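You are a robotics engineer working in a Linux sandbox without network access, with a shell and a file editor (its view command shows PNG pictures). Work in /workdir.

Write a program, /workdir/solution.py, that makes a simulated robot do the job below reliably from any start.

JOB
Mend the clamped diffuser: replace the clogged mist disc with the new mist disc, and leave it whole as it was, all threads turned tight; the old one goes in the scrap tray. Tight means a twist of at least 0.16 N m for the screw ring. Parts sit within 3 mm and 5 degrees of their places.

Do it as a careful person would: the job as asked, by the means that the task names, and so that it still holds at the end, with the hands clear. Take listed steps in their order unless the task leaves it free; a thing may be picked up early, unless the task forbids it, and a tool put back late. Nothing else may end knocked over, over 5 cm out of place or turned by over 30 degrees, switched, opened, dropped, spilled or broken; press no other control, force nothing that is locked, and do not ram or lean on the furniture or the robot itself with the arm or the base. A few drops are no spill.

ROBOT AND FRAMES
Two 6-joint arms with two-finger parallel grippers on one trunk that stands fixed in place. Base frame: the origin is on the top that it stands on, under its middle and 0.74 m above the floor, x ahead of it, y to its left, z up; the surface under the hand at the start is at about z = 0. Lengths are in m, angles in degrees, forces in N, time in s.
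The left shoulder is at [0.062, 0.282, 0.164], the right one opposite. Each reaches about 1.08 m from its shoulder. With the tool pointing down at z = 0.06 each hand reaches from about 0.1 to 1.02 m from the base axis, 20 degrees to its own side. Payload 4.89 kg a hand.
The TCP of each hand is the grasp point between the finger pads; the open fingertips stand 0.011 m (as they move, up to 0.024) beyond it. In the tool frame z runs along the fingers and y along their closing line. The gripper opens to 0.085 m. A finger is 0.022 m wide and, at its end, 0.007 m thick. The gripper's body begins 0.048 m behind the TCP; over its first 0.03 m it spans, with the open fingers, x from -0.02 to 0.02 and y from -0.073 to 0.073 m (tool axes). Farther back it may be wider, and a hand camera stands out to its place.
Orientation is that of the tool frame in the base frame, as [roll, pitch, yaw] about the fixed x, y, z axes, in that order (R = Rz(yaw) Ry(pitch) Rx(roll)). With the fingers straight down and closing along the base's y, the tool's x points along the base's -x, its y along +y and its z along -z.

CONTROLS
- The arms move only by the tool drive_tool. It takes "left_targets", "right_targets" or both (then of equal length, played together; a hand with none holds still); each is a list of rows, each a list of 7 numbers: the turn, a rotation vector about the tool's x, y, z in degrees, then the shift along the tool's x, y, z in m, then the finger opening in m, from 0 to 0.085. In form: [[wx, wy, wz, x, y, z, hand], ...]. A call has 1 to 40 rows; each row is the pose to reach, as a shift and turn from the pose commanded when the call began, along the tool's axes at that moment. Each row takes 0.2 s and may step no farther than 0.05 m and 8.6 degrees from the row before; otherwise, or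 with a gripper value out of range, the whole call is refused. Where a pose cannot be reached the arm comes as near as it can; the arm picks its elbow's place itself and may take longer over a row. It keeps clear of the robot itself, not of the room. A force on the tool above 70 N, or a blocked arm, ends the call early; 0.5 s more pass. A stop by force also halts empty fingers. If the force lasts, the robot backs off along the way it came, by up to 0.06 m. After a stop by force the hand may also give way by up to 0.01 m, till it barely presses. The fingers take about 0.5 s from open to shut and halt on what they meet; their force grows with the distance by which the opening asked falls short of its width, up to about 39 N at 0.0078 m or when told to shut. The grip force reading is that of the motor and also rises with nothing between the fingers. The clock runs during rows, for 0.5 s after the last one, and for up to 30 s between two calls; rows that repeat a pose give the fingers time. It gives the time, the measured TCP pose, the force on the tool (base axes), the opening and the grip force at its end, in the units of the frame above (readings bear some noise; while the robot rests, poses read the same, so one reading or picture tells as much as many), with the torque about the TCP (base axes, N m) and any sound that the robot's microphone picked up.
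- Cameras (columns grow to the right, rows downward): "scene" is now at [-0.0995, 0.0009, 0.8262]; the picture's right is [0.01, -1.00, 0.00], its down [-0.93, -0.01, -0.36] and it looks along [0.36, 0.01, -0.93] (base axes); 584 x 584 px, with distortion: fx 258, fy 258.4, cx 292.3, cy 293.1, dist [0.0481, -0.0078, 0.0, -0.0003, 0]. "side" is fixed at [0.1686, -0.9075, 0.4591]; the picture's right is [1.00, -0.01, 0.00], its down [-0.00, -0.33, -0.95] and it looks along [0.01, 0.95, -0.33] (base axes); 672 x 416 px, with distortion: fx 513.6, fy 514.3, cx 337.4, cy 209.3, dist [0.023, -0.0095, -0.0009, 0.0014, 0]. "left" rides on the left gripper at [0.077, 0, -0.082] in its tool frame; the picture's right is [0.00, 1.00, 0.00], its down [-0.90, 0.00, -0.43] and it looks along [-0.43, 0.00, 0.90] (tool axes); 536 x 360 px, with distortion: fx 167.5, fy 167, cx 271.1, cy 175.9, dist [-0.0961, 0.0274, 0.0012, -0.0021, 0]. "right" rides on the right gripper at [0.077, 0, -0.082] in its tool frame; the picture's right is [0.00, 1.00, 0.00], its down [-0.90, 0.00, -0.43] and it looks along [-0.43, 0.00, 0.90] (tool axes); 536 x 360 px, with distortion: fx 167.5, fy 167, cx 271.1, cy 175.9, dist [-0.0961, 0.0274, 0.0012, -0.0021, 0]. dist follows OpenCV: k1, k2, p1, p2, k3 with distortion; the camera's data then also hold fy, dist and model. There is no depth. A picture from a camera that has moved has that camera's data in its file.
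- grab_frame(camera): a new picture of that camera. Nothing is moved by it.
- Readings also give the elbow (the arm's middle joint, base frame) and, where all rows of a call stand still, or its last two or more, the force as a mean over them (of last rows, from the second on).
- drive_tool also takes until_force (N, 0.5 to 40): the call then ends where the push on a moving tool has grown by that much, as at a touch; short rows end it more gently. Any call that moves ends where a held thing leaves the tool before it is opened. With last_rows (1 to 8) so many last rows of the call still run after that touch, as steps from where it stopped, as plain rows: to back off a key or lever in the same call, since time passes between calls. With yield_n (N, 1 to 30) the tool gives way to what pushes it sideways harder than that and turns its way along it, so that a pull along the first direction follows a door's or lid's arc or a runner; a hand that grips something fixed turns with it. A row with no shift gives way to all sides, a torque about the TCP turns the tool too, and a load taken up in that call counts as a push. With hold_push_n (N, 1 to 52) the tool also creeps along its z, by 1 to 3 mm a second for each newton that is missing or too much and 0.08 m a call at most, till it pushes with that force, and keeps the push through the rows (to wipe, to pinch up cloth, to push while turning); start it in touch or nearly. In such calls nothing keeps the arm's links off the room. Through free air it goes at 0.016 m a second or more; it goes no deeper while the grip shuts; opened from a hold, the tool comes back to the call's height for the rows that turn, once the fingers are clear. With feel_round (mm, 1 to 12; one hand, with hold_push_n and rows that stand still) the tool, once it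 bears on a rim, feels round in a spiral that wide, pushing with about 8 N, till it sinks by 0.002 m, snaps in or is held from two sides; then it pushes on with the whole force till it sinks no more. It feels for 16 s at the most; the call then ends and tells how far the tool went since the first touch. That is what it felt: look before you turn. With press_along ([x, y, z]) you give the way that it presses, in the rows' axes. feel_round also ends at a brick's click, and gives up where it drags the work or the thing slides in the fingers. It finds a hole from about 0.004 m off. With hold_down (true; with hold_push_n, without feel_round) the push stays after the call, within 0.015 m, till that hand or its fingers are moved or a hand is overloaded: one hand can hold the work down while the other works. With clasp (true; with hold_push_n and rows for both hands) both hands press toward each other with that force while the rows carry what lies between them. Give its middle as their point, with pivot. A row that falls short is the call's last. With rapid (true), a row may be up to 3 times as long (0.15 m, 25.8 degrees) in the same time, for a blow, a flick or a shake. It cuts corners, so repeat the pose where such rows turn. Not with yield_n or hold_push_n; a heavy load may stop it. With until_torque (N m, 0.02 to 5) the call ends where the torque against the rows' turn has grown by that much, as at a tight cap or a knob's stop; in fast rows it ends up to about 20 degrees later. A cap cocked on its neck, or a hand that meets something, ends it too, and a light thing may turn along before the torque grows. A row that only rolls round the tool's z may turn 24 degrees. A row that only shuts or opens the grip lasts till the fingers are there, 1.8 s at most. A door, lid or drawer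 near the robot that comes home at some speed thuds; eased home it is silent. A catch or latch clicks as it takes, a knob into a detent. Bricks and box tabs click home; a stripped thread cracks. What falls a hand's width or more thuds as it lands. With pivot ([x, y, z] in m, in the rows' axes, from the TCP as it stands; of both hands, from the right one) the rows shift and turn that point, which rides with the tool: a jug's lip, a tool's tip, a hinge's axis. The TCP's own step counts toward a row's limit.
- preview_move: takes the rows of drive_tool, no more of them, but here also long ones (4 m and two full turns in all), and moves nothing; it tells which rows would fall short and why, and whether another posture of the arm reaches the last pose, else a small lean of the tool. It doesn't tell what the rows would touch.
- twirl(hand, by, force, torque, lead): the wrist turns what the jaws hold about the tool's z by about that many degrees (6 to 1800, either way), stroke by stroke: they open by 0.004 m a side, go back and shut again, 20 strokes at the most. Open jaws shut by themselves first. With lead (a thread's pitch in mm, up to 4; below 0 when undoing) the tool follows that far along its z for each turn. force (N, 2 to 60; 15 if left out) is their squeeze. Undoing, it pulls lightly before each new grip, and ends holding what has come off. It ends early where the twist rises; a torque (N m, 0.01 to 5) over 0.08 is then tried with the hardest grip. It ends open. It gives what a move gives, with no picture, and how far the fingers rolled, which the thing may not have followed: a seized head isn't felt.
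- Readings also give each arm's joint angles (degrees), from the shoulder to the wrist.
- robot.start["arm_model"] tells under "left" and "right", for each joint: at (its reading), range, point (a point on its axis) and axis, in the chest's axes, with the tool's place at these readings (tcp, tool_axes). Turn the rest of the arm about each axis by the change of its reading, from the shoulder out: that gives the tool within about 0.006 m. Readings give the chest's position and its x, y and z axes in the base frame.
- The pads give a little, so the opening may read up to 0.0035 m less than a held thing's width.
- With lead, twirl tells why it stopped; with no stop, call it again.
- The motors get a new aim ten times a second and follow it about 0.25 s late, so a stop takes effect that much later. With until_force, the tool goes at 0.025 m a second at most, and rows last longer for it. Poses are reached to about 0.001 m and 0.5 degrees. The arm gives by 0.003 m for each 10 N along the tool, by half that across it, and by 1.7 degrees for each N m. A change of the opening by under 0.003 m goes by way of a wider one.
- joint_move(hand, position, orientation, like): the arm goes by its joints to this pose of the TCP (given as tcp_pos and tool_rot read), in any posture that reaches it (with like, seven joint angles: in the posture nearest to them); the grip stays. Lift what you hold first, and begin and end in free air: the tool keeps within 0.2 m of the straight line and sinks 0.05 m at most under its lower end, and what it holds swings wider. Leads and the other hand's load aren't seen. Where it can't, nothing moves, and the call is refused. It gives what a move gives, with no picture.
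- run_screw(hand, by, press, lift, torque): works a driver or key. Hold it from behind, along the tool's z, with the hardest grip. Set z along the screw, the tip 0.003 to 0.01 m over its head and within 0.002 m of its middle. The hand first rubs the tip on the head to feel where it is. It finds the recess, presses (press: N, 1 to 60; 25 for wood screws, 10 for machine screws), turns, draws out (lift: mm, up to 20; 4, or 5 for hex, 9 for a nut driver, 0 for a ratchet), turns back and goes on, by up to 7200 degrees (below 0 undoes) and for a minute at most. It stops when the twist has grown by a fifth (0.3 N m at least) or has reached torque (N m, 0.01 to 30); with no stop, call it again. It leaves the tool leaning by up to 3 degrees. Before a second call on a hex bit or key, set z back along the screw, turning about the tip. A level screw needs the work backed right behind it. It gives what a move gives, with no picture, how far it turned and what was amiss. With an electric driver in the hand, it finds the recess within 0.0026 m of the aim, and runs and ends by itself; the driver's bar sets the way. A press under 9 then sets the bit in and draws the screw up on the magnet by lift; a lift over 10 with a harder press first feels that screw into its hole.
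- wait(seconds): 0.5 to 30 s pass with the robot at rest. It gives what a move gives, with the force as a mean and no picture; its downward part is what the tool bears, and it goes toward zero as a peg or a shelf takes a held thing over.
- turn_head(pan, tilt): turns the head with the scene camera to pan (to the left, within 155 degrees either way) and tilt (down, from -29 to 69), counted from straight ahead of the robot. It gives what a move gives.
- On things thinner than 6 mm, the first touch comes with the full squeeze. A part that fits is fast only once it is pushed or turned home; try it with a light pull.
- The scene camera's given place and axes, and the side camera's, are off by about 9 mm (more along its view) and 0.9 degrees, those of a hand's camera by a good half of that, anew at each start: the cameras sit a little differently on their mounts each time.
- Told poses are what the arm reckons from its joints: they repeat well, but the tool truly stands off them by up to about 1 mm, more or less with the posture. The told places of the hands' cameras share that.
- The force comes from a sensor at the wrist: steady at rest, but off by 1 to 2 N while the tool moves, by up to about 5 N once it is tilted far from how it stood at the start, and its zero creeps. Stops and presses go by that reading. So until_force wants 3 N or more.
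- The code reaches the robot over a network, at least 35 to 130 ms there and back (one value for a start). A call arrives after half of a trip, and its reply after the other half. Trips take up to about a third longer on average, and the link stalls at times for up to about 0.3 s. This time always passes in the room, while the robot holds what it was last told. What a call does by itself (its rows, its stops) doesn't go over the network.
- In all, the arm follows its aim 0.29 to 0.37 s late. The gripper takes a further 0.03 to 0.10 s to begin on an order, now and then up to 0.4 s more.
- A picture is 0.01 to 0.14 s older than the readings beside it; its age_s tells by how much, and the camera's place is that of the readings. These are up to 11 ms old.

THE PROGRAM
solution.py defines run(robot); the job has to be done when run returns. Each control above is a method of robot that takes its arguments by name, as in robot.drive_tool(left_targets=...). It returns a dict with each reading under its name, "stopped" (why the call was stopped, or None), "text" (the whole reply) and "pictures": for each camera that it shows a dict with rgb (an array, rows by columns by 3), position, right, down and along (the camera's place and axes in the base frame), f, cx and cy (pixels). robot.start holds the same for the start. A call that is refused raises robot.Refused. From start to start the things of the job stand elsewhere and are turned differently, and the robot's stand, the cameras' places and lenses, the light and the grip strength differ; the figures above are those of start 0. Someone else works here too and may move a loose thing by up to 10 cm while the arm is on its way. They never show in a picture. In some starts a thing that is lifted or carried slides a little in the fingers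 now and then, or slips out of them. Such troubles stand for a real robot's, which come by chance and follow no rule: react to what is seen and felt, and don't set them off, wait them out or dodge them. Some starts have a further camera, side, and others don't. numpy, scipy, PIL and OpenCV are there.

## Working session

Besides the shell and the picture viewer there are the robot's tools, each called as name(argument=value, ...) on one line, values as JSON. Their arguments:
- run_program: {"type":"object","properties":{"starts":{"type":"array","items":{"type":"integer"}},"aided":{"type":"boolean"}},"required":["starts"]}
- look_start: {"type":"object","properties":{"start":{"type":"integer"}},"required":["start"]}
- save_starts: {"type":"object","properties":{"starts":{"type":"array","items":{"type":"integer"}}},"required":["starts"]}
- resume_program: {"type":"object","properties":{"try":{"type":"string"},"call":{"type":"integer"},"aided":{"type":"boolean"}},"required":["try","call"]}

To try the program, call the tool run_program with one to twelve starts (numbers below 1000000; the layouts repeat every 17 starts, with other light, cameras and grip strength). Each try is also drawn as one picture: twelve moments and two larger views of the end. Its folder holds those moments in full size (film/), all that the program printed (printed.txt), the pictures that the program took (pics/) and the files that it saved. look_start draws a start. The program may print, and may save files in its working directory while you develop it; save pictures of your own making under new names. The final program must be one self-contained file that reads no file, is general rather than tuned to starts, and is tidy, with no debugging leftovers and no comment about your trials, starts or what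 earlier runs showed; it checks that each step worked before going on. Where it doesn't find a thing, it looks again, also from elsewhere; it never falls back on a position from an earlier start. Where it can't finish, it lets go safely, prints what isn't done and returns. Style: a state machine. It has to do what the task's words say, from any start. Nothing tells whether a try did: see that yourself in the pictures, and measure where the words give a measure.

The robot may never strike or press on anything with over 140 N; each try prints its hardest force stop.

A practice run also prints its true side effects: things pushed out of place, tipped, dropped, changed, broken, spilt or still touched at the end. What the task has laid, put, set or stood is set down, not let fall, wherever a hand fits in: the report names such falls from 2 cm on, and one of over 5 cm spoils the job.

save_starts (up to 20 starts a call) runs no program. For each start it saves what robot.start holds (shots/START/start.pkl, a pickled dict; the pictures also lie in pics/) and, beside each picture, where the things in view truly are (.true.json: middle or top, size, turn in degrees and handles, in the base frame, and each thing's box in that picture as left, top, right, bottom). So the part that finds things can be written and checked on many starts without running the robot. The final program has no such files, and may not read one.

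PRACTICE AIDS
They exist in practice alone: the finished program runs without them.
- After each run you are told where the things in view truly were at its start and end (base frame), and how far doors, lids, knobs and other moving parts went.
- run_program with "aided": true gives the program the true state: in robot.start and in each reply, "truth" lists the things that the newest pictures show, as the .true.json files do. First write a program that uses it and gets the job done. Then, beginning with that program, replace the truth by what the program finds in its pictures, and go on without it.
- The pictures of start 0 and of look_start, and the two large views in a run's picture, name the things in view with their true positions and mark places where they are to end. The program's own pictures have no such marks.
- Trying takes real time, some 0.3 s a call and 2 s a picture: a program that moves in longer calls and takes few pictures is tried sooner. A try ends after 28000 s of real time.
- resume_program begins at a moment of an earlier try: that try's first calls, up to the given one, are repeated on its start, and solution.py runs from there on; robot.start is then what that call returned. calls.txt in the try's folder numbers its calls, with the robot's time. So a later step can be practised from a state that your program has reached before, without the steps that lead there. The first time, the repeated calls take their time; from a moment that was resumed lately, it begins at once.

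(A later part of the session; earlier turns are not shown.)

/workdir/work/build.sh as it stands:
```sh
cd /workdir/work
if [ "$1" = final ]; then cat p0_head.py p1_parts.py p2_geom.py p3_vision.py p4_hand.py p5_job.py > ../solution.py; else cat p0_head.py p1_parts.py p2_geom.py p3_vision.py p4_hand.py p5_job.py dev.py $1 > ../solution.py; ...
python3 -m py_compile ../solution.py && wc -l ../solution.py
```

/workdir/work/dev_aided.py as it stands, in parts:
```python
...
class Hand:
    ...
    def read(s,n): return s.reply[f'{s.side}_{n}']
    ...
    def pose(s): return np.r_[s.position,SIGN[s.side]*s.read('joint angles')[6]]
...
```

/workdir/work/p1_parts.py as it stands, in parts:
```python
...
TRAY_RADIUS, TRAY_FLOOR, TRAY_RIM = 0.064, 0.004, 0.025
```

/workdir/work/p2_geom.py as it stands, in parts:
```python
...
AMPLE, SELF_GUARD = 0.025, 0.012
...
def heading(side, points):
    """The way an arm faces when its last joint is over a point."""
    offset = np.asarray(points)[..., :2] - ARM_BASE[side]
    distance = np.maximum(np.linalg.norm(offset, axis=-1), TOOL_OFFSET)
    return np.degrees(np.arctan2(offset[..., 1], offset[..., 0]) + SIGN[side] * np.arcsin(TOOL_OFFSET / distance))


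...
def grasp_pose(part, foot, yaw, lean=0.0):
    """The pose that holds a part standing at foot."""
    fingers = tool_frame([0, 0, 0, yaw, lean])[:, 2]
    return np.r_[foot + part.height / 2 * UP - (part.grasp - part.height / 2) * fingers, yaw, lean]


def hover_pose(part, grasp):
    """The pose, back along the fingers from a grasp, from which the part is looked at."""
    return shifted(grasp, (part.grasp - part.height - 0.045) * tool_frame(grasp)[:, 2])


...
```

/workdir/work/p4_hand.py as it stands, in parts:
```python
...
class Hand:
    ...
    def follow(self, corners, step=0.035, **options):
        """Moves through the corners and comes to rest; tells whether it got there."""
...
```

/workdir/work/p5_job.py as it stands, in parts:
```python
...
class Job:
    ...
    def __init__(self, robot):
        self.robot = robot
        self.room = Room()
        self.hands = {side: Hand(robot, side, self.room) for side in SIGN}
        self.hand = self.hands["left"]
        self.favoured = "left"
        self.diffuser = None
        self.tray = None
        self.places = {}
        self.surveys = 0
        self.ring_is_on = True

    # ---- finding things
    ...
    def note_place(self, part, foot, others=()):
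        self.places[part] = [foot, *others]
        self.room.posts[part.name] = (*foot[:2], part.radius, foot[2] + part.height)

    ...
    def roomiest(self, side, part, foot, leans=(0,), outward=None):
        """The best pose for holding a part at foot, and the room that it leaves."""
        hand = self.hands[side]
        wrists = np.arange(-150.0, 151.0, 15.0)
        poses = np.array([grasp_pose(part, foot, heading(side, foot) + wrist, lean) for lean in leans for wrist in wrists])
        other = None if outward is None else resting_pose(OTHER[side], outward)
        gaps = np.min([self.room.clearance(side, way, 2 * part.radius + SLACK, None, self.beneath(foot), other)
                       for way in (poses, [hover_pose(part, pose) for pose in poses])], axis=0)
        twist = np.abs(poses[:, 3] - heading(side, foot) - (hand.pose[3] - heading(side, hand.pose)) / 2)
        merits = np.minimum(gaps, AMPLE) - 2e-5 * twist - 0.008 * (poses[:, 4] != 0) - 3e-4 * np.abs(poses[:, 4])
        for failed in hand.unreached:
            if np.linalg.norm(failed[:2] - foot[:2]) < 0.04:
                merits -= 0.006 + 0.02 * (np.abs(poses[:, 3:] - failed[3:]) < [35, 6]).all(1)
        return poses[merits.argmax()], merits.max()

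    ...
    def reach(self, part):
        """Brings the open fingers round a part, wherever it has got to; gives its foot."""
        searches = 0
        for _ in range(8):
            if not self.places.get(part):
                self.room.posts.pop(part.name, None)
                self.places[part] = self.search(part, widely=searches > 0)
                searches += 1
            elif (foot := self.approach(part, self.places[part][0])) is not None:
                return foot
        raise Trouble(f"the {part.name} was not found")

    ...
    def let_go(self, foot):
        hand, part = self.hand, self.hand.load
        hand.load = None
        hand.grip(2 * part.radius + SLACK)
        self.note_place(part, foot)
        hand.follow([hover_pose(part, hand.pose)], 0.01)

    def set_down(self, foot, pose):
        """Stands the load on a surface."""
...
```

```bash
cd /workdir; cat work/cam.py work/data.py; cat runs/014_start5/log.txt | sed -n 1,60p | cut -c1-200
```

```text
import pickle,cv2,numpy as np
def load(i): return pickle.load(open(f'/workdir/shots/{i}/start.pkl','rb'))
def K(p): return np.array([[p['f'],0,p['cx']],[0,p.get('fy',p['f']),p['cy']],[0,0,1.]])
def Rc(p): return np.array([p['right'],p['down'],p['along']],float)
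def proj(p,X):
    X=np.atleast_2d(np.array(X,float)); c=(X-p['position'])@Rc(p).T
    return cv2.projectPoints(c,np.zeros(3),np.zeros(3),K(p),np.array(p.get('dist',np.zeros(5)),float))[0][:,0]
def ray(p,uv):
    n=cv2.undistortPointsIter(np.array(uv,float).reshape(-1,1,2),K(p),np.array(p.get('dist',np.zeros(5)),float),None,None,(3,50,1e-9))[:,0]
    d=np.c_[n,np.ones(len(n))]@Rc(p); return d/np.linalg.norm(d,axis=1)[:,None]
def onz(p,uv,z):
    d=ray(p,uv); return p['position']+d*((z-p['position'][2])/d[:,2])[:,None]
def ony(p,uv,y):
    d=ray(p,uv); return p['position']+d*((y-p['position'][1])/d[:,1])[:,None]
def sheet(run,names,out,cols=2,scale=1.5,crop=None,gain=1.0):
    ims=[]
    for n in names:
        p=pickle.load(open(f'/workdir/runs/{run}/{n}.pkl','rb'))['pic']
        im=p['rgb'][:,:,::-1]
        if crop: im=im[crop[1]:crop[3],crop[0]:crop[2]]
        im=cv2.convertScaleAbs(cv2.resize(im,None,fx=scale,fy=scale,interpolation=cv2.INTER_CUBIC),alpha=gain)
        if ims: im=cv2.resize(im,ims[0].shape[1::-1])
        cv2.putText(im,n,(5,20),0,0.7,(0,0,255),2); ims.append(im)
    while len(ims)%cols: ims.append(ims[0]*0)
    cv2.imwrite('/workdir/work/'+out,np.vstack([np.hstack(ims[i:i+cols]) for i in range(0,len(ims),cols)]))
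import glob,pickle,os,numpy as np,cv2
RUNS=sorted(glob.glob('/workdir/runs/010_*')+glob.glob('/workdir/runs/008_*'),key=lambda r:int(r.split('start')[1]))
def files(run,pat): return sorted(glob.glob(f'{run}/*_{pat}.pkl'))
def P(f): return pickle.load(open(f,'rb'))
def tr(d,name):
    for t in d['truth']:
        if t['name']==name and ('centre' in t or name=='scrap tray'): return np.array(t.get('centre',t.get('top')))
def first(run,name):
    for f in files(run,'*'):
        t=tr(P(f),name)
        if t is not None: return t
    7       truth 1 mist disc ([0.133, 0.311, 0.009], 0)
    7       truth 1 screw ring ([0.07, 0.15, 0.09], 0)
    7       truth 1 diffuser chimney ([0.07, 0.15, 0.108], 0)
    7       truth 1 clogged mist disc ([0.07, 0.15, 0.089], 0)
   15       truth 3 scrap tray ([0.12, -0.13, 0.013], 0)
   58    locate 9 calibrate [0.0691 0.1496 0.    ] d [-15.8  -0.1   0. ] q0.51
   74    calib [0.0703 0.1502 0.    ] q0.62 [ 0.1 -3.   4.2  7.5 -2.4 -0.3]
   74 find_things  () -> remove_chimney cpu6.8
   74 choose_grasp  (chimney, [0.0703 0.1502 0.076 ]) -> [0.0703 0.1502 0.107  1.9445 0.    ] cpu0.1
   83    locate 14 see [0.0703 0.1502 0.076 ] d [-0. -0.  0.] q0.88
   93 free_spot  () -> ([-0.08  0.16  0.  ], [ -0.08     0.16     0.031  -61.3142   0.    ]) cpu1.4
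  101    stop left [-0.0791, 0.1605, 0.0312] [-0.5, -0.1, 0.9] 0.06 stopped in row 10 (left hand): touch  
  102    stop left [-0.0792, 0.1603, 0.0312] [-0.1, -0.2, 0.6] 0.06 stopped in row 3 (left hand): touch  
  106 remove_chimney  () -> remove_ring cpu2.0
  106 choose_grasp  (screw ring, [0.0703 0.1502 0.079 ]) -> [  0.0703   0.1502   0.1075 -43.0555   0.    ] cpu0.1
  111       truth 15 diffuser chimney ([-0.079, 0.16, 0.032], 0)
  111    locate 15 see [0.0704 0.1501 0.079 ] d [ 0.1 -0.1  0. ] q0.87
  216    stop left [0.0701, 0.1502, 0.1208] [0.1, 0.0, -1.0] 0.0461 it has come off its thread and is still held -360.0 
  219 free_spot  () -> ([0.16 0.04 0.  ], [   0.16      0.04      0.0285 -130.3173    0.    ]) cpu1.2
  232    stop left [0.1605, 0.04, 0.0299] [-0.1, 0.1, 0.6] 0.0456 stopped in row 9 (left hand): touch  
  233    stop left [0.1604, 0.0405, 0.0296] [-0.2, 0.1, -0.4] 0.0456 stopped in row 3 (left hand): touch  
  236 remove_ring  () -> scrap_old_disc cpu1.8
  236 choose_grasp  (clogged disc, [0.0703 0.1502 0.08  ]) -> [   0.0703    0.1502    0.1135 -103.0555    0.    ] cpu0.1
  241       truth 16 screw ring ([0.161, 0.041, 0.011], 0)
  241    locate 16 see [0.0704 0.1507 0.08  ] d [0.1 0.5 0. ] q0.71
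  252       truth 17 clogged mist disc ([0.119, -0.128, 0.094], 1)
  258    stop left [0.1192, -0.1277, 0.0378] [-0.3, 0.2, 0.9] 0.0237 stopped in row 11 (left hand): touch  
  259    stop left [0.1192, -0.1279, 0.0378] [-0.1, -0.4, 1.1] 0.0237 stopped in row 4 (left hand): touch  
  262       truth 18 clogged mist disc ([0.119, -0.129, 0.013], 0)
  262       truth 18 scrap tray ([0.12, -0.131, 0.013], 0)
  262    locate 18 see [ 0.119  -0.1282  0.004 ] d [-0.1 -0.5  0. ] q0.96
  262 scrap_old_disc  () -> insert_new_disc cpu2.3
  284    locate 19 calibrate [0.0743 0.1506 0.    ] d [4.  0.4 0. ] q0.89
  301    calib [0.0703 0.1505 0.    ] q0.83 [  3.4   5.2  -3.5 -21.2  -1.7  -0.7]
  316 choose_grasp  (new disc, [0.1334 0.314  0.    ]) -> [  0.1333   0.3089   0.033   88.82   -12.    ] cpu4.3
  325    locate 24 see [0.1339 0.3127 0.    ] d [ 0.4 -1.3  0. ] q1.00
  329    locate 25 see [0.1336 0.3125 0.    ] d [-0.2 -0.2  0. ] q0.98
  332 free_spot  () -> ([0.2  0.18 0.  ], [  0.1954   0.1822   0.033  -25.6957 -12.    ]) cpu0.9
  341    stop right [0.1953, 0.1827, 0.0331] [0.4, 1.3, 0.8] 0.0237 stopped in row 11 (right hand): touch  
  342    stop right [0.1954, 0.1828, 0.0331] [0.6, 0.7, 0.9] 0.0237 stopped in row 3 (right hand): touch  
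  357 choose_grasp  (new disc, [0.2  0.18 0.  ]) -> [  0.2      0.18     0.0335 -45.9094   0.    ] cpu0.4
  367       truth 26 mist disc ([0.199, 0.181, 0.009], 0)
  367    locate 26 see [0.1994 0.1814 0.    ] d [-0.6  1.4  0. ] q0.95
  370    locate 27 see [0.1996 0.1818 0.    ] d [0.2 0.3 0. ] q1.00
  377       truth 28 mist disc ([0.071, 0.15, 0.112], 0)
  377    locate 28 watch_load [0.0711 0.1507 0.1027] d [ 0.6  0.4 -0.3] q0.77
  382    stop left [0.0701, 0.1491, 0.1142] [-0.1, 0.0, 0.6] 0.0232 stopped in row 9 (left hand): touch  
  383    stop left [0.0699, 0.1492, 0.1142] [0.4, 0.0, 0.6] 0.0232 stopped in row 3 (left hand): touch  
  383       truth 29 mist disc ([0.07, 0.149, 0.089], 1)
  383    locate 29 watch_load [0.0703 0.1495 0.0798] d [-0.2 -0.1 -0.1] q0.63
  392    locate 31 inspect [0.0702 0.1496 0.0796] d [-0.1 -0.6 -4.4] q0.84
  392 inspect  (new disc) -> [-0.0001 -0.0006 -0.0004] cpu0.3
  392 insert_new_disc  () -> set_on_ring cpu6.7
  392 choose_grasp  (screw ring, [0.16 0.04 0.  ]) -> [   0.16      0.04      0.0285 -130.3173    0.    ] cpu0.3
  399    locate 32 see [0.1611 0.0413 0.    ] d [1.1 1.3 0. ] q1.00
  403    locate 33 see [0.1609 0.0411 0.    ] d [-0.3 -0.2  0. ] q0.95
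  410       truth 34 screw ring ([0.07, 0.15, 0.125], 0)
  410    locate 34 watch_load [0.0703 0.1499 0.1143] d [ 0.  -0.   0.2] q0.75
  416    stop left [0.0702, 0.1505, 0.1145] [0.8, 0.2, -0.3] 0.0456 stopped in row 11 (left hand): touch  
  417    stop left [0.0703, 0.1505, 0.1145] [-0.3, 0.0, -0.1] 0.0456 stopped in row 2 (left hand): touch  
```

```bash
cd /workdir/work; cp p5_job.py p5_job_014.py; python3 - <<'E'
s=open('p5_job.py').read()
s=s.replace("""        self.places = {}
        self.surveys = 0
""","""        self.places = {}
        self.yaws = {}
        self.surveys = 0
""")
s=s.replace('''        """The best pose for holding a part at foot, and the room that it leaves."""
        hand = self.hands[side]
        wrists = np.arange(-150.0, 151.0, 15.0)
        poses = np.array([grasp_pose(part, foot, heading(side, foot) + wrist, lean) for lean in leans for wrist in wrists])
''','''        """The best pose for holding a part at foot, and its merit: the room that it leaves, less drawbacks.

        The yaw that held the part there before is preferred, so that it comes back unturned.
        """
        hand, facing = self.hands[side], heading(side, foot)
        former = self.yaws.get((part, foot[2] > TRAY_RIM))
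        first = 0.0 if former is None else (former - facing + 7.5) % 15 - 7.5
        poses = np.array([grasp_pose(part, foot, facing + first + wrist, lean)
                          for lean in leans for wrist in range(-150, 151, 15)])
''')
s=s.replace('''        twist = np.abs(poses[:, 3] - heading(side, foot) - (hand.pose[3] - heading(side, hand.pose)) / 2)
        merits = np.minimum(gaps, AMPLE) - 2e-5 * twist - 0.008 * (poses[:, 4] != 0) - 3e-4 * np.abs(poses[:, 4])
''','''        twist = np.abs(poses[:, 3] - facing - (hand.pose[3] - heading(side, hand.pose)) / 2)
        merits = np.minimum(gaps, AMPLE) - 2e-5 * twist - 0.008 * (poses[:, 4] != 0) - 3e-4 * np.abs(poses[:, 4])
        if former is not None:
            merits += 0.01 * (gaps > 0.003) * ((poses[:, 3] - former + 1) % 360 < 2)
''')
s=s.replace('''        self.room.posts.pop(part.name, None)
        tops =''','''        self.yaws.setdefault((part, foot[2] > TRAY_RIM), hand.pose[3])
        self.room.posts.pop(part.name, None)
        tops =''')
s=s.replace('''        self.note_place(part, foot)
        hand.follow([hover_pose(part, hand.pose)], 0.01)
''','''        self.note_place(part, foot)
        self.yaws[part, foot[2] > TRAY_RIM] = hand.pose[3]
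        hand.follow([hover_pose(part, hand.pose)], 0.01)
''')
open('p5_job.py','w').write(s)
E
sh build.sh
```

```text
1149 ../solution.py
```

run_program(starts=[29,30,31,32,33,34,35,36,37,38,39,40], aided=true)

```text
start 29: the program ran to its end; ended at 489 s after 149 calls; force stops 0; side effects: none; picture: runs/015_start29/film.png
truly, at the start (base frame, m): mist disc middle [0.171, 0.174, 0.009], turned 77.0 degrees; screw ring middle [0.07, 0.1, 0.09], turned -90.0 degrees; diffuser chimney middle [0.07, 0.1, 0.108], turned -90.0 degrees; clogged mist disc middle [0.07, 0.1, 0.089], turned -90.0 degrees; scrap tray top [0.12, -0.18, 0.004], turned -94.0 degrees; kitchen roll middle [0.46, 0.41, 0.115], turned -50.0 degrees; leaflet middle [0.369, -0.016, 0.133], turned -85.0 degrees
truly, at the end (base frame, m): mist disc middle [0.069, 0.1, 0.089], turned 49.0 degrees; screw ring middle [0.07, 0.1, 0.09], turned 34.0 degrees; diffuser chimney middle [0.069, 0.1, 0.108], turned -89.0 degrees; clogged mist disc middle [0.119, -0.178, 0.013], turned -128.0 degrees; scrap tray top [0.12, -0.18, 0.004], turned -94.0 degrees; kitchen roll middle [0.46, 0.41, 0.115], turned -50.0 degrees; bean tin middle [0.05, -1.02, 0.025], turned -82.0 degrees
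The diffuser is mended.

start 30: the program ran to its end; ended at 506 s after 160 calls; force stops 0; side effects: none; picture: runs/015_start30/film.png
truly, at the start (base frame, m): mist disc middle [0.063, 0.273, 0.009], turned -20.0 degrees; diffuser chimney middle [0.12, 0.05, 0.108], turned -90.0 degrees; scrap tray top [0.17, -0.23, 0.004], turned -94.0 degrees; kitchen roll middle [0.51, 0.36, 0.115], turned -50.0 degrees; leaflet middle [0.393, -0.024, 0.133], turned -84.0 degrees
truly, at the end (base frame, m): mist disc middle [0.12, 0.05, 0.089], turned -130.0 degrees; screw ring middle [0.12, 0.05, 0.09], turned -104.0 degrees; diffuser chimney middle [0.12, 0.049, 0.108], turned -90.0 degrees; clogged mist disc middle [0.169, -0.234, 0.013], turned -114.0 degrees; scrap tray top [0.17, -0.23, 0.004], turned -94.0 degrees; kitchen roll middle [0.51, 0.36, 0.115], turned -50.0 degrees; bean tin middle [0.1, -1.07, 0.025], turned -82.0 degrees
The diffuser is mended.

start 31: the program ran to its end; ended at 526 s after 165 calls; force stops 0; side effects: none; picture: runs/015_start31/film.png
truly, at the start (base frame, m): mist disc middle [0.154, 0.218, 0.009], turned -180.0 degrees; screw ring middle [0.12, 0.05, 0.09], turned -90.0 degrees; diffuser chimney middle [0.12, 0.05, 0.108], turned -90.0 degrees; clogged mist disc middle [0.12, 0.05, 0.089], turned -90.0 degrees; scrap tray top [0.17, -0.23, 0.004], turned -94.0 degrees; kitchen roll middle [0.51, 0.36, 0.115], turned -50.0 degrees; leaflet middle [0.394, 0.027, 0.133], turned -91.0 degrees
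truly, at the end (base frame, m): mist disc middle [0.12, 0.051, 0.089], turned 162.0 degrees; screw ring middle [0.12, 0.05, 0.09], turned -105.0 degrees; diffuser chimney middle [0.12, 0.05, 0.108], turned -90.0 degrees; clogged mist disc middle [0.165, -0.23, 0.013], turned -115.0 degrees; scrap tray top [0.17, -0.23, 0.004], turned -94.0 degrees; kitchen roll middle [0.51, 0.36, 0.115], turned -50.0 degrees; bean tin middle [0.1, -1.07, 0.025], turned -82.0 degrees
The diffuser is mended.

start 32: the program ran to its end; ended at 514 s after 163 calls; force stops 0; side effects: none; picture: runs/015_start32/film.png
truly, at the start (base frame, m): mist disc middle [0.01, 0.231, 0.009], turned -70.0 degrees; screw ring middle [0.12, 0.05, 0.09], turned -90.0 degrees; diffuser chimney middle [0.12, 0.05, 0.108], turned -90.0 degrees; scrap tray top [0.17, -0.23, 0.004], turned -94.0 degrees; kitchen roll middle [0.51, 0.36, 0.115], turned -50.0 degrees; leaflet middle [0.427, -0.046, 0.133], turned -106.0 degrees
truly, at the end (base frame, m): mist disc middle [0.12, 0.051, 0.089], turned -86.0 degrees; screw ring middle [0.12, 0.05, 0.09], turned -106.0 degrees; diffuser chimney middle [0.12, 0.049, 0.108], turned -90.0 degrees; clogged mist disc middle [0.168, -0.231, 0.013], turned -115.0 degrees; scrap tray top [0.17, -0.23, 0.004], turned -94.0 degrees; kitchen roll middle [0.51, 0.36, 0.115], turned -50.0 degrees; bean tin middle [0.1, -1.07, 0.025], turned -82.0 degrees
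The diffuser is mended.

start 33: the program ran to its end; ended at 627 s after 208 calls; force stops 0; side effects: none; picture: runs/015_start33/film.png
truly, at the start (base frame, m): mist disc middle [0.243, 0.233, 0.009], turned -71.0 degrees; diffuser chimney middle [0.12, 0.05, 0.108], turned -90.0 degrees; scrap tray top [0.17, -0.23, 0.004], turned -94.0 degrees; kitchen roll middle [0.51, 0.36, 0.115], turned -50.0 degrees; leaflet middle [0.466, -0.058, 0.133], turned -89.0 degrees
truly, at the end (base frame, m): mist disc middle [0.119, 0.049, 0.089], turned -150.0 degrees; screw ring middle [0.12, 0.05, 0.09], turned -112.0 degrees; diffuser chimney middle [0.119, 0.049, 0.108], turned -90.0 degrees; clogged mist disc middle [0.166, -0.236, 0.013], turned -115.0 degrees; scrap tray top [0.17, -0.23, 0.004], turned -94.0 degrees; kitchen roll middle [0.51, 0.36, 0.115], turned -50.0 degrees; bean tin middle [0.1, -1.07, 0.025], turned -82.0 degrees
While putting in the new disc: the new disc slipped out of the fingers.
While setting the ring on its thread: no hand has room to take the screw ring.
The diffuser is mended.

start 34: the program ran to its end; ended at 765 s after 198 calls; force stops 0; side effects: none; picture: runs/015_start34/film.png
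truly, at the start (base frame, m): mist disc middle [0.049, 0.184, 0.009], turned -109.0 degrees; screw ring middle [0.12, 0.05, 0.09], turned -90.0 degrees; diffuser chimney middle [0.12, 0.05, 0.108], turned -90.0 degrees; clogged mist disc middle [0.12, 0.05, 0.089], turned -90.0 degrees; scrap tray top [0.17, -0.23, 0.004], turned -94.0 degrees; kitchen roll middle [0.51, 0.36, 0.115], turned -50.0 degrees; leaflet middle [0.377, -0.037, 0.133], turned -88.0 degrees
truly, at the end (base frame, m): mist disc middle [0.12, 0.05, 0.089], turned -121.0 degrees; screw ring middle [0.12, 0.05, 0.09], turned -121.0 degrees; diffuser chimney middle [0.12, 0.049, 0.108], turned -90.0 degrees; clogged mist disc middle [0.168, -0.23, 0.013], turned -129.0 degrees; scrap tray top [0.17, -0.23, 0.004], turned -94.0 degrees; kitchen roll middle [0.51, 0.36, 0.115], turned -50.0 degrees; bean tin middle [0.1, -1.07, 0.025], turned -82.0 degrees
The diffuser is mended.

start 35: the program ran to its end; ended at 542 s after 163 calls; force stops 0; side effects: none; picture: runs/015_start35/film.png
truly, at the start (base frame, m): mist disc middle [0.211, 0.233, 0.009], turned 60.0 degrees; diffuser chimney middle [0.12, 0.05, 0.108], turned -90.0 degrees; scrap tray top [0.17, -0.23, 0.004], turned -94.0 degrees; kitchen roll middle [0.51, 0.36, 0.115], turned -50.0 degrees; leaflet middle [0.428, 0.007, 0.133], turned -105.0 degrees
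truly, at the end (base frame, m): mist disc middle [0.119, 0.05, 0.089], turned 61.0 degrees; screw ring middle [0.12, 0.05, 0.09], turned -107.0 degrees; diffuser chimney middle [0.12, 0.05, 0.108], turned -90.0 degrees; clogged mist disc middle [0.169, -0.23, 0.013], turned -129.0 degrees; scrap tray top [0.17, -0.23, 0.004], turned -94.0 degrees; kitchen roll middle [0.51, 0.36, 0.115], turned -50.0 degrees; bean tin middle [0.1, -1.07, 0.025], turned -82.0 degrees
The diffuser is mended.

start 36: the program ran to its end; ended at 430 s after 147 calls; force stops 0; side effects: none; picture: runs/015_start36/film.png
truly, at the start (base frame, m): mist disc middle [0.03, 0.195, 0.009], turned -145.0 degrees; screw ring middle [0.12, 0.15, 0.09], turned -90.0 degrees; diffuser chimney middle [0.12, 0.15, 0.108], turned -90.0 degrees; scrap tray top [0.17, -0.13, 0.004], turned -94.0 degrees; leaflet middle [0.402, 0.09, 0.133], turned -101.0 degrees; kitchen roll middle [0.51, 0.46, 0.115], turned -50.0 degrees
truly, at the end (base frame, m): mist disc middle [0.03, 0.195, 0.009], turned -145.0 degrees; screw ring middle [0.199, 0.09, 0.011], turned -21.0 degrees; diffuser chimney middle [-0.021, 0.121, 0.032], turned -166.0 degrees; clogged mist disc middle [0.12, 0.15, 0.089], turned -90.0 degrees; scrap tray top [0.17, -0.13, 0.004], turned -94.0 degrees; kitchen roll middle [0.51, 0.46, 0.115], turned -50.0 degrees; bean tin middle [0.1, -0.97, 0.025], turned -82.0 degrees
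While unscrewing the ring: the screw ring slipped out of the fingers.
While unscrewing the ring: no hand has room to take the screw ring.
Not done: unscrewing the ring; putting the clogged disc in the scrap tray; putting in the new disc; setting the ring on its thread

start 37: the program ran to its end; ended at 570 s after 177 calls; force stops 0; side effects: none; picture: runs/015_start37/film.png
truly, at the start (base frame, m): mist disc middle [0.063, 0.298, 0.009], turned -77.0 degrees; diffuser chimney middle [0.07, 0.1, 0.108], turned -90.0 degrees; scrap tray top [0.12, -0.18, 0.004], turned -94.0 degrees; kitchen roll middle [0.46, 0.41, 0.115], turned -50.0 degrees; leaflet middle [0.339, 0.022, 0.133], turned -105.0 degrees
truly, at the end (base frame, m): mist disc middle [0.07, 0.099, 0.089], turned 168.0 degrees; screw ring middle [0.07, 0.1, 0.09], turned 12.0 degrees; diffuser chimney middle [0.069, 0.1, 0.108], turned -86.0 degrees; clogged mist disc middle [0.124, -0.179, 0.013], turned -113.0 degrees; scrap tray top [0.12, -0.181, 0.004], turned -94.0 degrees; kitchen roll middle [0.46, 0.41, 0.115], turned -50.0 degrees; bean tin middle [0.05, -1.02, 0.025], turned -82.0 degrees
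The diffuser is mended.

start 38: the program ran to its end; ended at 580 s after 177 calls; force stops 0; side effects: none; picture: runs/015_start38/film.png
truly, at the start (base frame, m): mist disc middle [0.264, -0.387, 0.009], turned 28.0 degrees; screw ring middle [0.08, -0.15, 0.09], turned 90.0 degrees; diffuser chimney middle [0.08, -0.15, 0.108], turned 90.0 degrees; scrap tray top [0.03, 0.13, 0.004], turned 86.0 degrees
truly, at the end (base frame, m): mist disc middle [0.079, -0.15, 0.089], turned 20.0 degrees; screw ring middle [0.08, -0.15, 0.09], turned -159.0 degrees; diffuser chimney middle [0.08, -0.15, 0.108], turned 91.0 degrees; clogged mist disc middle [0.029, 0.134, 0.013], turned 96.0 degrees; scrap tray top [0.03, 0.13, 0.004], turned 86.0 degrees
The diffuser is mended.

start 39: the program ran to its end; ended at 616 s after 192 calls; force stops 0; side effects: none; picture: runs/015_start39/film.png
truly, at the start (base frame, m): mist disc middle [0.133, 0.311, 0.009], turned -174.0 degrees; diffuser chimney middle [0.07, 0.15, 0.108], turned -90.0 degrees; clogged mist disc middle [0.07, 0.15, 0.089], turned -90.0 degrees; scrap tray top [0.12, -0.13, 0.004], turned -94.0 degrees; kitchen roll middle [0.46, 0.46, 0.115], turned -50.0 degrees
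truly, at the end (base frame, m): mist disc middle [0.07, 0.15, 0.089], turned 175.0 degrees; screw ring middle [0.07, 0.15, 0.09], turned 18.0 degrees; diffuser chimney middle [0.069, 0.15, 0.108], turned -85.0 degrees; clogged mist disc middle [0.121, -0.133, 0.013], turned -87.0 degrees; scrap tray top [0.12, -0.13, 0.004], turned -94.0 degrees
The diffuser is mended.

start 40: the program ran to its end; ended at 357 s after 105 calls; force stops 0; side effects: none; picture: runs/015_start40/film.png
truly, at the start (base frame, m): mist disc middle [0.221, 0.249, 0.009], turned -121.0 degrees; diffuser chimney middle [0.12, 0.05, 0.108], turned -90.0 degrees; scrap tray top [0.17, -0.23, 0.004], turned -94.0 degrees; kitchen roll middle [0.51, 0.36, 0.115], turned -50.0 degrees; leaflet middle [0.387, -0.033, 0.133], turned -80.0 degrees
truly, at the end (base frame, m): mist disc middle [0.221, 0.249, 0.009], turned -121.0 degrees; screw ring middle [-0.008, 0.136, 0.011], turned 77.0 degrees; diffuser chimney middle [0.221, -0.06, 0.032], turned -116.0 degrees; clogged mist disc middle [0.12, 0.05, 0.089], turned -90.0 degrees; scrap tray top [0.17, -0.23, 0.004], turned -94.0 degrees
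While unscrewing the ring: the screw ring slipped out of the fingers.
While unscrewing the ring: the left arm found no way through.
Not done: unscrewing the ring; putting the clogged disc in the scrap tray; putting in the new disc; setting the ring on its thread
```

```bash
cd /workdir; for s in 36 40; do echo == $s; sed -n '/remove_chimney/,$p' runs/015_start$s/log.txt | cut -c1-260 | head -60; done
```

```text
== 36
   78 find_things  () -> remove_chimney cpu7.2
   78 choose_grasp  (chimney, [0.1204 0.1501 0.076 ]) -> [ 0.1204  0.1501  0.107  26.5814  0.    ] cpu0.1
   87    locate 14 see [0.1205 0.1504 0.076 ] d [0.2 0.3 0. ] q0.84
   97 free_spot  () -> ([-0.02  0.12  0.  ], [ -0.02     0.12     0.031  -49.3632   0.    ]) cpu1.3
  105    stop left [-0.0204, 0.1207, 0.0313] [-0.2, -1.1, 1.5] 0.0597 stopped in row 11 (left hand): touch  
  106    stop left [-0.0205, 0.1207, 0.0312] [-0.4, -0.8, 1.2] 0.0597 stopped in row 4 (left hand): touch  
  110 remove_chimney  () -> remove_ring cpu1.8
  110 choose_grasp  (screw ring, [0.1204 0.1501 0.079 ]) -> [  0.1204   0.1501   0.1075 -33.4186   0.    ] cpu0.1
  115       truth 15 diffuser chimney ([-0.021, 0.121, 0.032], 0)
  115    locate 15 see [0.1205 0.1499 0.079 ] d [ 0.2 -0.2  0. ] q0.91
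  221    stop left [0.12, 0.149, 0.1202] [-0.1, -0.3, -0.1] 0.0456 it has come off its thread and is still held -360.0 
  224 free_spot  () -> ([0.22 0.04 0.  ], [ 0.22    0.04    0.0285 26.7991  0.    ]) cpu1.4
  229    stop left [0.2204, 0.0398, 0.0444] [0.3, -0.5, 0.5] 0.0382 stopped in row 15 (left hand): the held thing left the tool  
  229 remove_ring () TROUBLE the screw ring slipped out of the fingers
  229 PRINT While unscrewing the ring: the screw ring slipped out of the fingers.
  232 choose_grasp  (screw ring, [0.1204 0.1501 0.085 ]) -> [  0.1204   0.1501   0.1135 106.1005   0.    ] cpu0.1
  238       truth 16 screw ring ([0.199, 0.09, 0.011], 0)
  238    locate 16 see [0.1265 0.1403 0.085 ] d [ 6.2 -9.7  0. ] q0.35
  259 search  (screw ring) -> ([-0.0061  0.1235  0.    ], [0.1009 0.3785 0.    ]) cpu0.2
  259 choose_grasp  (screw ring, [-0.0061  0.1235  0.    ]) -> [  -0.0061    0.1235    0.0285 -121.3967    0.    ] cpu0.3
  270    locate 20 see [-0.0203  0.1051  0.    ] d [-14.2 -18.4   0. ] q0.20
  270 choose_grasp (screw ring, [0.1009 0.3785 0.    ]) TROUBLE no hand has room to take the screw ring
  270 remove_ring () TROUBLE no hand has room to take the screw ring
  270 PRINT While unscrewing the ring: no hand has room to take the screw ring.
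  292 search  (screw ring) -> ([-0.0181  0.1151  0.    ], [0.0035 0.0267 0.    ]) cpu0.2
  292 choose_grasp  (screw ring, [-0.0181  0.1151  0.    ]) -> [  -0.0181    0.1151    0.0285 -124.1627    0.    ] cpu0.3
  302    locate 24 see [-0.0374  0.0912  0.    ] d [-19.4 -23.9   0. ] q0.20
  302 choose_grasp (screw ring, [0.0035 0.0267 0.    ]) TROUBLE no hand has room to take the screw ring
  302 remove_ring () TROUBLE no hand has room to take the screw ring
  302 PRINT While unscrewing the ring: no hand has room to take the screw ring.
  324 search  (screw ring) -> ([-0.0172  0.1169  0.    ], [-0.0031  0.0196  0.    ]) cpu0.2
  324 choose_grasp  (screw ring, [-0.0172  0.1169  0.    ]) -> [  -0.0172    0.1169    0.0285 -123.9181    0.    ] cpu0.2
  333    locate 28 see [-0.0452  0.0935  0.    ] d [-28.  -23.4   0. ] q0.19
  333 choose_grasp (screw ring, [-0.0031  0.0196  0.    ]) TROUBLE no hand has room to take the screw ring
  333 remove_ring () TROUBLE no hand has room to take the screw ring
  333 PRINT While unscrewing the ring: no hand has room to take the screw ring.
  355 search  (screw ring) -> ([-0.0196  0.1188  0.    ], [0.0029 0.0279 0.    ]) cpu0.2
  355 choose_grasp  (screw ring, [-0.0196  0.1188  0.    ]) -> [ -0.0196   0.1188   0.0285 -49.3229   0.    ] cpu0.3
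  362    locate 32 see [0.0013 0.0927 0.    ] d [ 20.8 -26.1   0. ] q0.24
  362 choose_grasp (screw ring, [0.0029 0.0279 0.    ]) TROUBLE no hand has room to take the screw ring
  362 remove_ring () TROUBLE no hand has room to take the screw ring
  362 PRINT While unscrewing the ring: no hand has room to take the screw ring.
  384 search  (screw ring) -> ([-0.0178  0.1213  0.    ], [0.0008 0.0236 0.    ]) cpu0.2
  384 choose_grasp  (screw ring, [-0.0178  0.1213  0.    ]) -> [ -0.0178   0.1213   0.0285 -48.8743   0.    ] cpu0.3
  391    locate 36 see [0.0052 0.0961 0.    ] d [ 23.  -25.2   0. ] q0.24
  391 choose_grasp (screw ring, [0.0008 0.0236 0.    ]) TROUBLE no hand has room to take the screw ring
  391 remove_ring () TROUBLE no hand has room to take the screw ring
  391 PRINT While unscrewing the ring: no hand has room to take the screw ring.
  412 search  (screw ring) -> ([-0.0192  0.1187  0.    ], [0.0036 0.026  0.    ]) cpu0.2
  412 choose_grasp  (screw ring, [-0.0192  0.1187  0.    ]) -> [ -0.0192   0.1187   0.0285 -49.2525   0.    ] cpu0.3
  420    locate 40 see [0.0053 0.0979 0.    ] d [ 24.5 -20.9   0. ] q0.22
  420 choose_grasp (screw ring, [0.0036 0.026  0.    ]) TROUBLE no hand has room to take the screw ring
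  420 remove_ring () TROUBLE no hand has room to take the screw ring
  420 PRINT While unscrewing the ring: no hand has room to take the screw ring.
  430 PRINT Not done: unscrewing the ring; putting the clogged disc in the scrap tray; putting in the new disc; setting the ring on its thread; tightening the ring; putting back the chimney.
== 40
   76 find_things  () -> remove_chimney cpu6.8
   76 choose_grasp  (chimney, [0.1192 0.05   0.076 ]) -> [0.1192 0.05   0.107  0.0363 0.    ] cpu0.1
   86    locate 14 see [0.1196 0.0503 0.076 ] d [0.4 0.3 0. ] q0.79
   95 free_spot  () -> ([ 0.22 -0.06  0.  ], [  0.22    -0.06     0.031  -26.2076   0.    ]) cpu1.5
  103    stop left [0.2206, -0.0607, 0.0311] [0.3, 0.3, 1.6] 0.06 stopped in row 11 (left hand): touch  
  104    stop left [0.2206, -0.0603, 0.0311] [0.1, 0.1, 1.2] 0.06 stopped in row 3 (left hand): touch  
  108 remove_chimney  () -> remove_ring cpu2.0
  108 choose_grasp  (screw ring, [0.1192 0.05   0.079 ]) -> [0.1192 0.05   0.1075 0.0363 0.    ] cpu0.1
  113       truth 15 diffuser chimney ([0.221, -0.06, 0.032], 0)
  113       truth 15 clogged mist disc ([0.12, 0.05, 0.089], 0)
  113    locate 15 see [0.1197 0.0502 0.079 ] d [0.6 0.2 0. ] q0.88
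  217    stop left [0.1199, 0.0508, 0.1205] [0.1, 0.5, 0.0] 0.046 it has come off its thread and is still held -360.0 
  220 free_spot  () -> ([0.   0.14 0.  ], [  0.0003   0.1399   0.0285 -29.1936   1.    ]) cpu1.3
  226    stop left [0.0003, 0.1405, 0.0444] [0.2, 0.3, 0.5] 0.0388 stopped in row 20 (left hand): the held thing left the tool  
  226 remove_ring () TROUBLE the screw ring slipped out of the fingers
  226 PRINT While unscrewing the ring: the screw ring slipped out of the fingers.
  229 choose_grasp  (screw ring, [0.1192 0.05   0.085 ]) -> [ 0.1192  0.05    0.1135 -0.999   0.    ] cpu0.1
  235       truth 16 screw ring ([-0.008, 0.136, 0.011], 180)
  235    locate 16 see [0.1074 0.0526 0.085 ] d [-11.7   2.6   0. ] q0.38
  253 search  (screw ring) -> ([-0.0099  0.1358  0.    ], [ 0.358  -0.2344  0.    ], [0.0799 0.2858 0.    ]) cpu0.1
  253 choose_grasp  (screw ring, [-0.0099  0.1358  0.    ]) -> [ -0.0099   0.1358   0.0285 -31.5734   0.    ] cpu0.2
  259    locate 20 see [-0.0143  0.141   0.    ] d [-4.4  5.2  0. ] q0.32
  259 choose_grasp  (screw ring, [ 0.358  -0.2344  0.    ]) -> [   0.355    -0.2408    0.027  -114.7752   24.    ] cpu0.3
  266    locate 21 see [ 0.356  -0.2198  0.    ] d [-2.  14.6  0. ] q0.16
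  290    locate 22 calibrate [0.1234 0.0542 0.    ] d [4.2 4.2 0. ] q0.93
  306    calib [0.1207 0.0509 0.    ] q0.80 [-1.6 -2.6 -1.1 -4.7 -9.7 -1.2]
  306 choose_grasp  (screw ring, [0.0799 0.2858 0.    ]) -> [  0.0802   0.2787   0.027   92.4491 -24.    ] cpu7.6
  316    locate 27 see [0.075  0.2875 0.    ] d [-4.8  1.7  0. ] q0.10
  321 search (screw ring) TROUBLE the left arm found no way through
  321 remove_ring () TROUBLE the left arm found no way through
  321 PRINT While unscrewing the ring: the left arm found no way through.
  341 search  (screw ring) -> ([-0.0077  0.1366  0.    ], [0.0068 0.0245 0.    ]) cpu0.8
  341 choose_grasp (screw ring, [-0.0077  0.1366  0.    ]) TROUBLE the left arm found no way through
  341 remove_ring () TROUBLE the left arm found no way through
  341 PRINT While unscrewing the ring: the left arm found no way through.
  344 choose_grasp (screw ring, [-0.0077  0.1366  0.    ]) TROUBLE the left arm found no way through
  344 remove_ring () TROUBLE the left arm found no way through
  344 PRINT While unscrewing the ring: the left arm found no way through.
  346 choose_grasp (screw ring, [-0.0077  0.1366  0.    ]) TROUBLE the left arm found no way through
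  346 remove_ring () TROUBLE the left arm found no way through
  346 PRINT While unscrewing the ring: the left arm found no way through.
  346 choose_grasp (screw ring, [-0.0077  0.1366  0.    ]) TROUBLE the left arm found no way through
  346 remove_ring () TROUBLE the left arm found no way through
  346 PRINT While unscrewing the ring: the left arm found no way through.
  346 choose_grasp (screw ring, [-0.0077  0.1366  0.    ]) TROUBLE the left arm found no way through
  346 remove_ring () TROUBLE the left arm found no way through
  346 PRINT While unscrewing the ring: the left arm found no way through.
  357 PRINT Not done: unscrewing the ring; putting the clogged disc in the scrap tray; putting in the new disc; setting the ring on its thread; tightening the ring; putting back the chimney.
```

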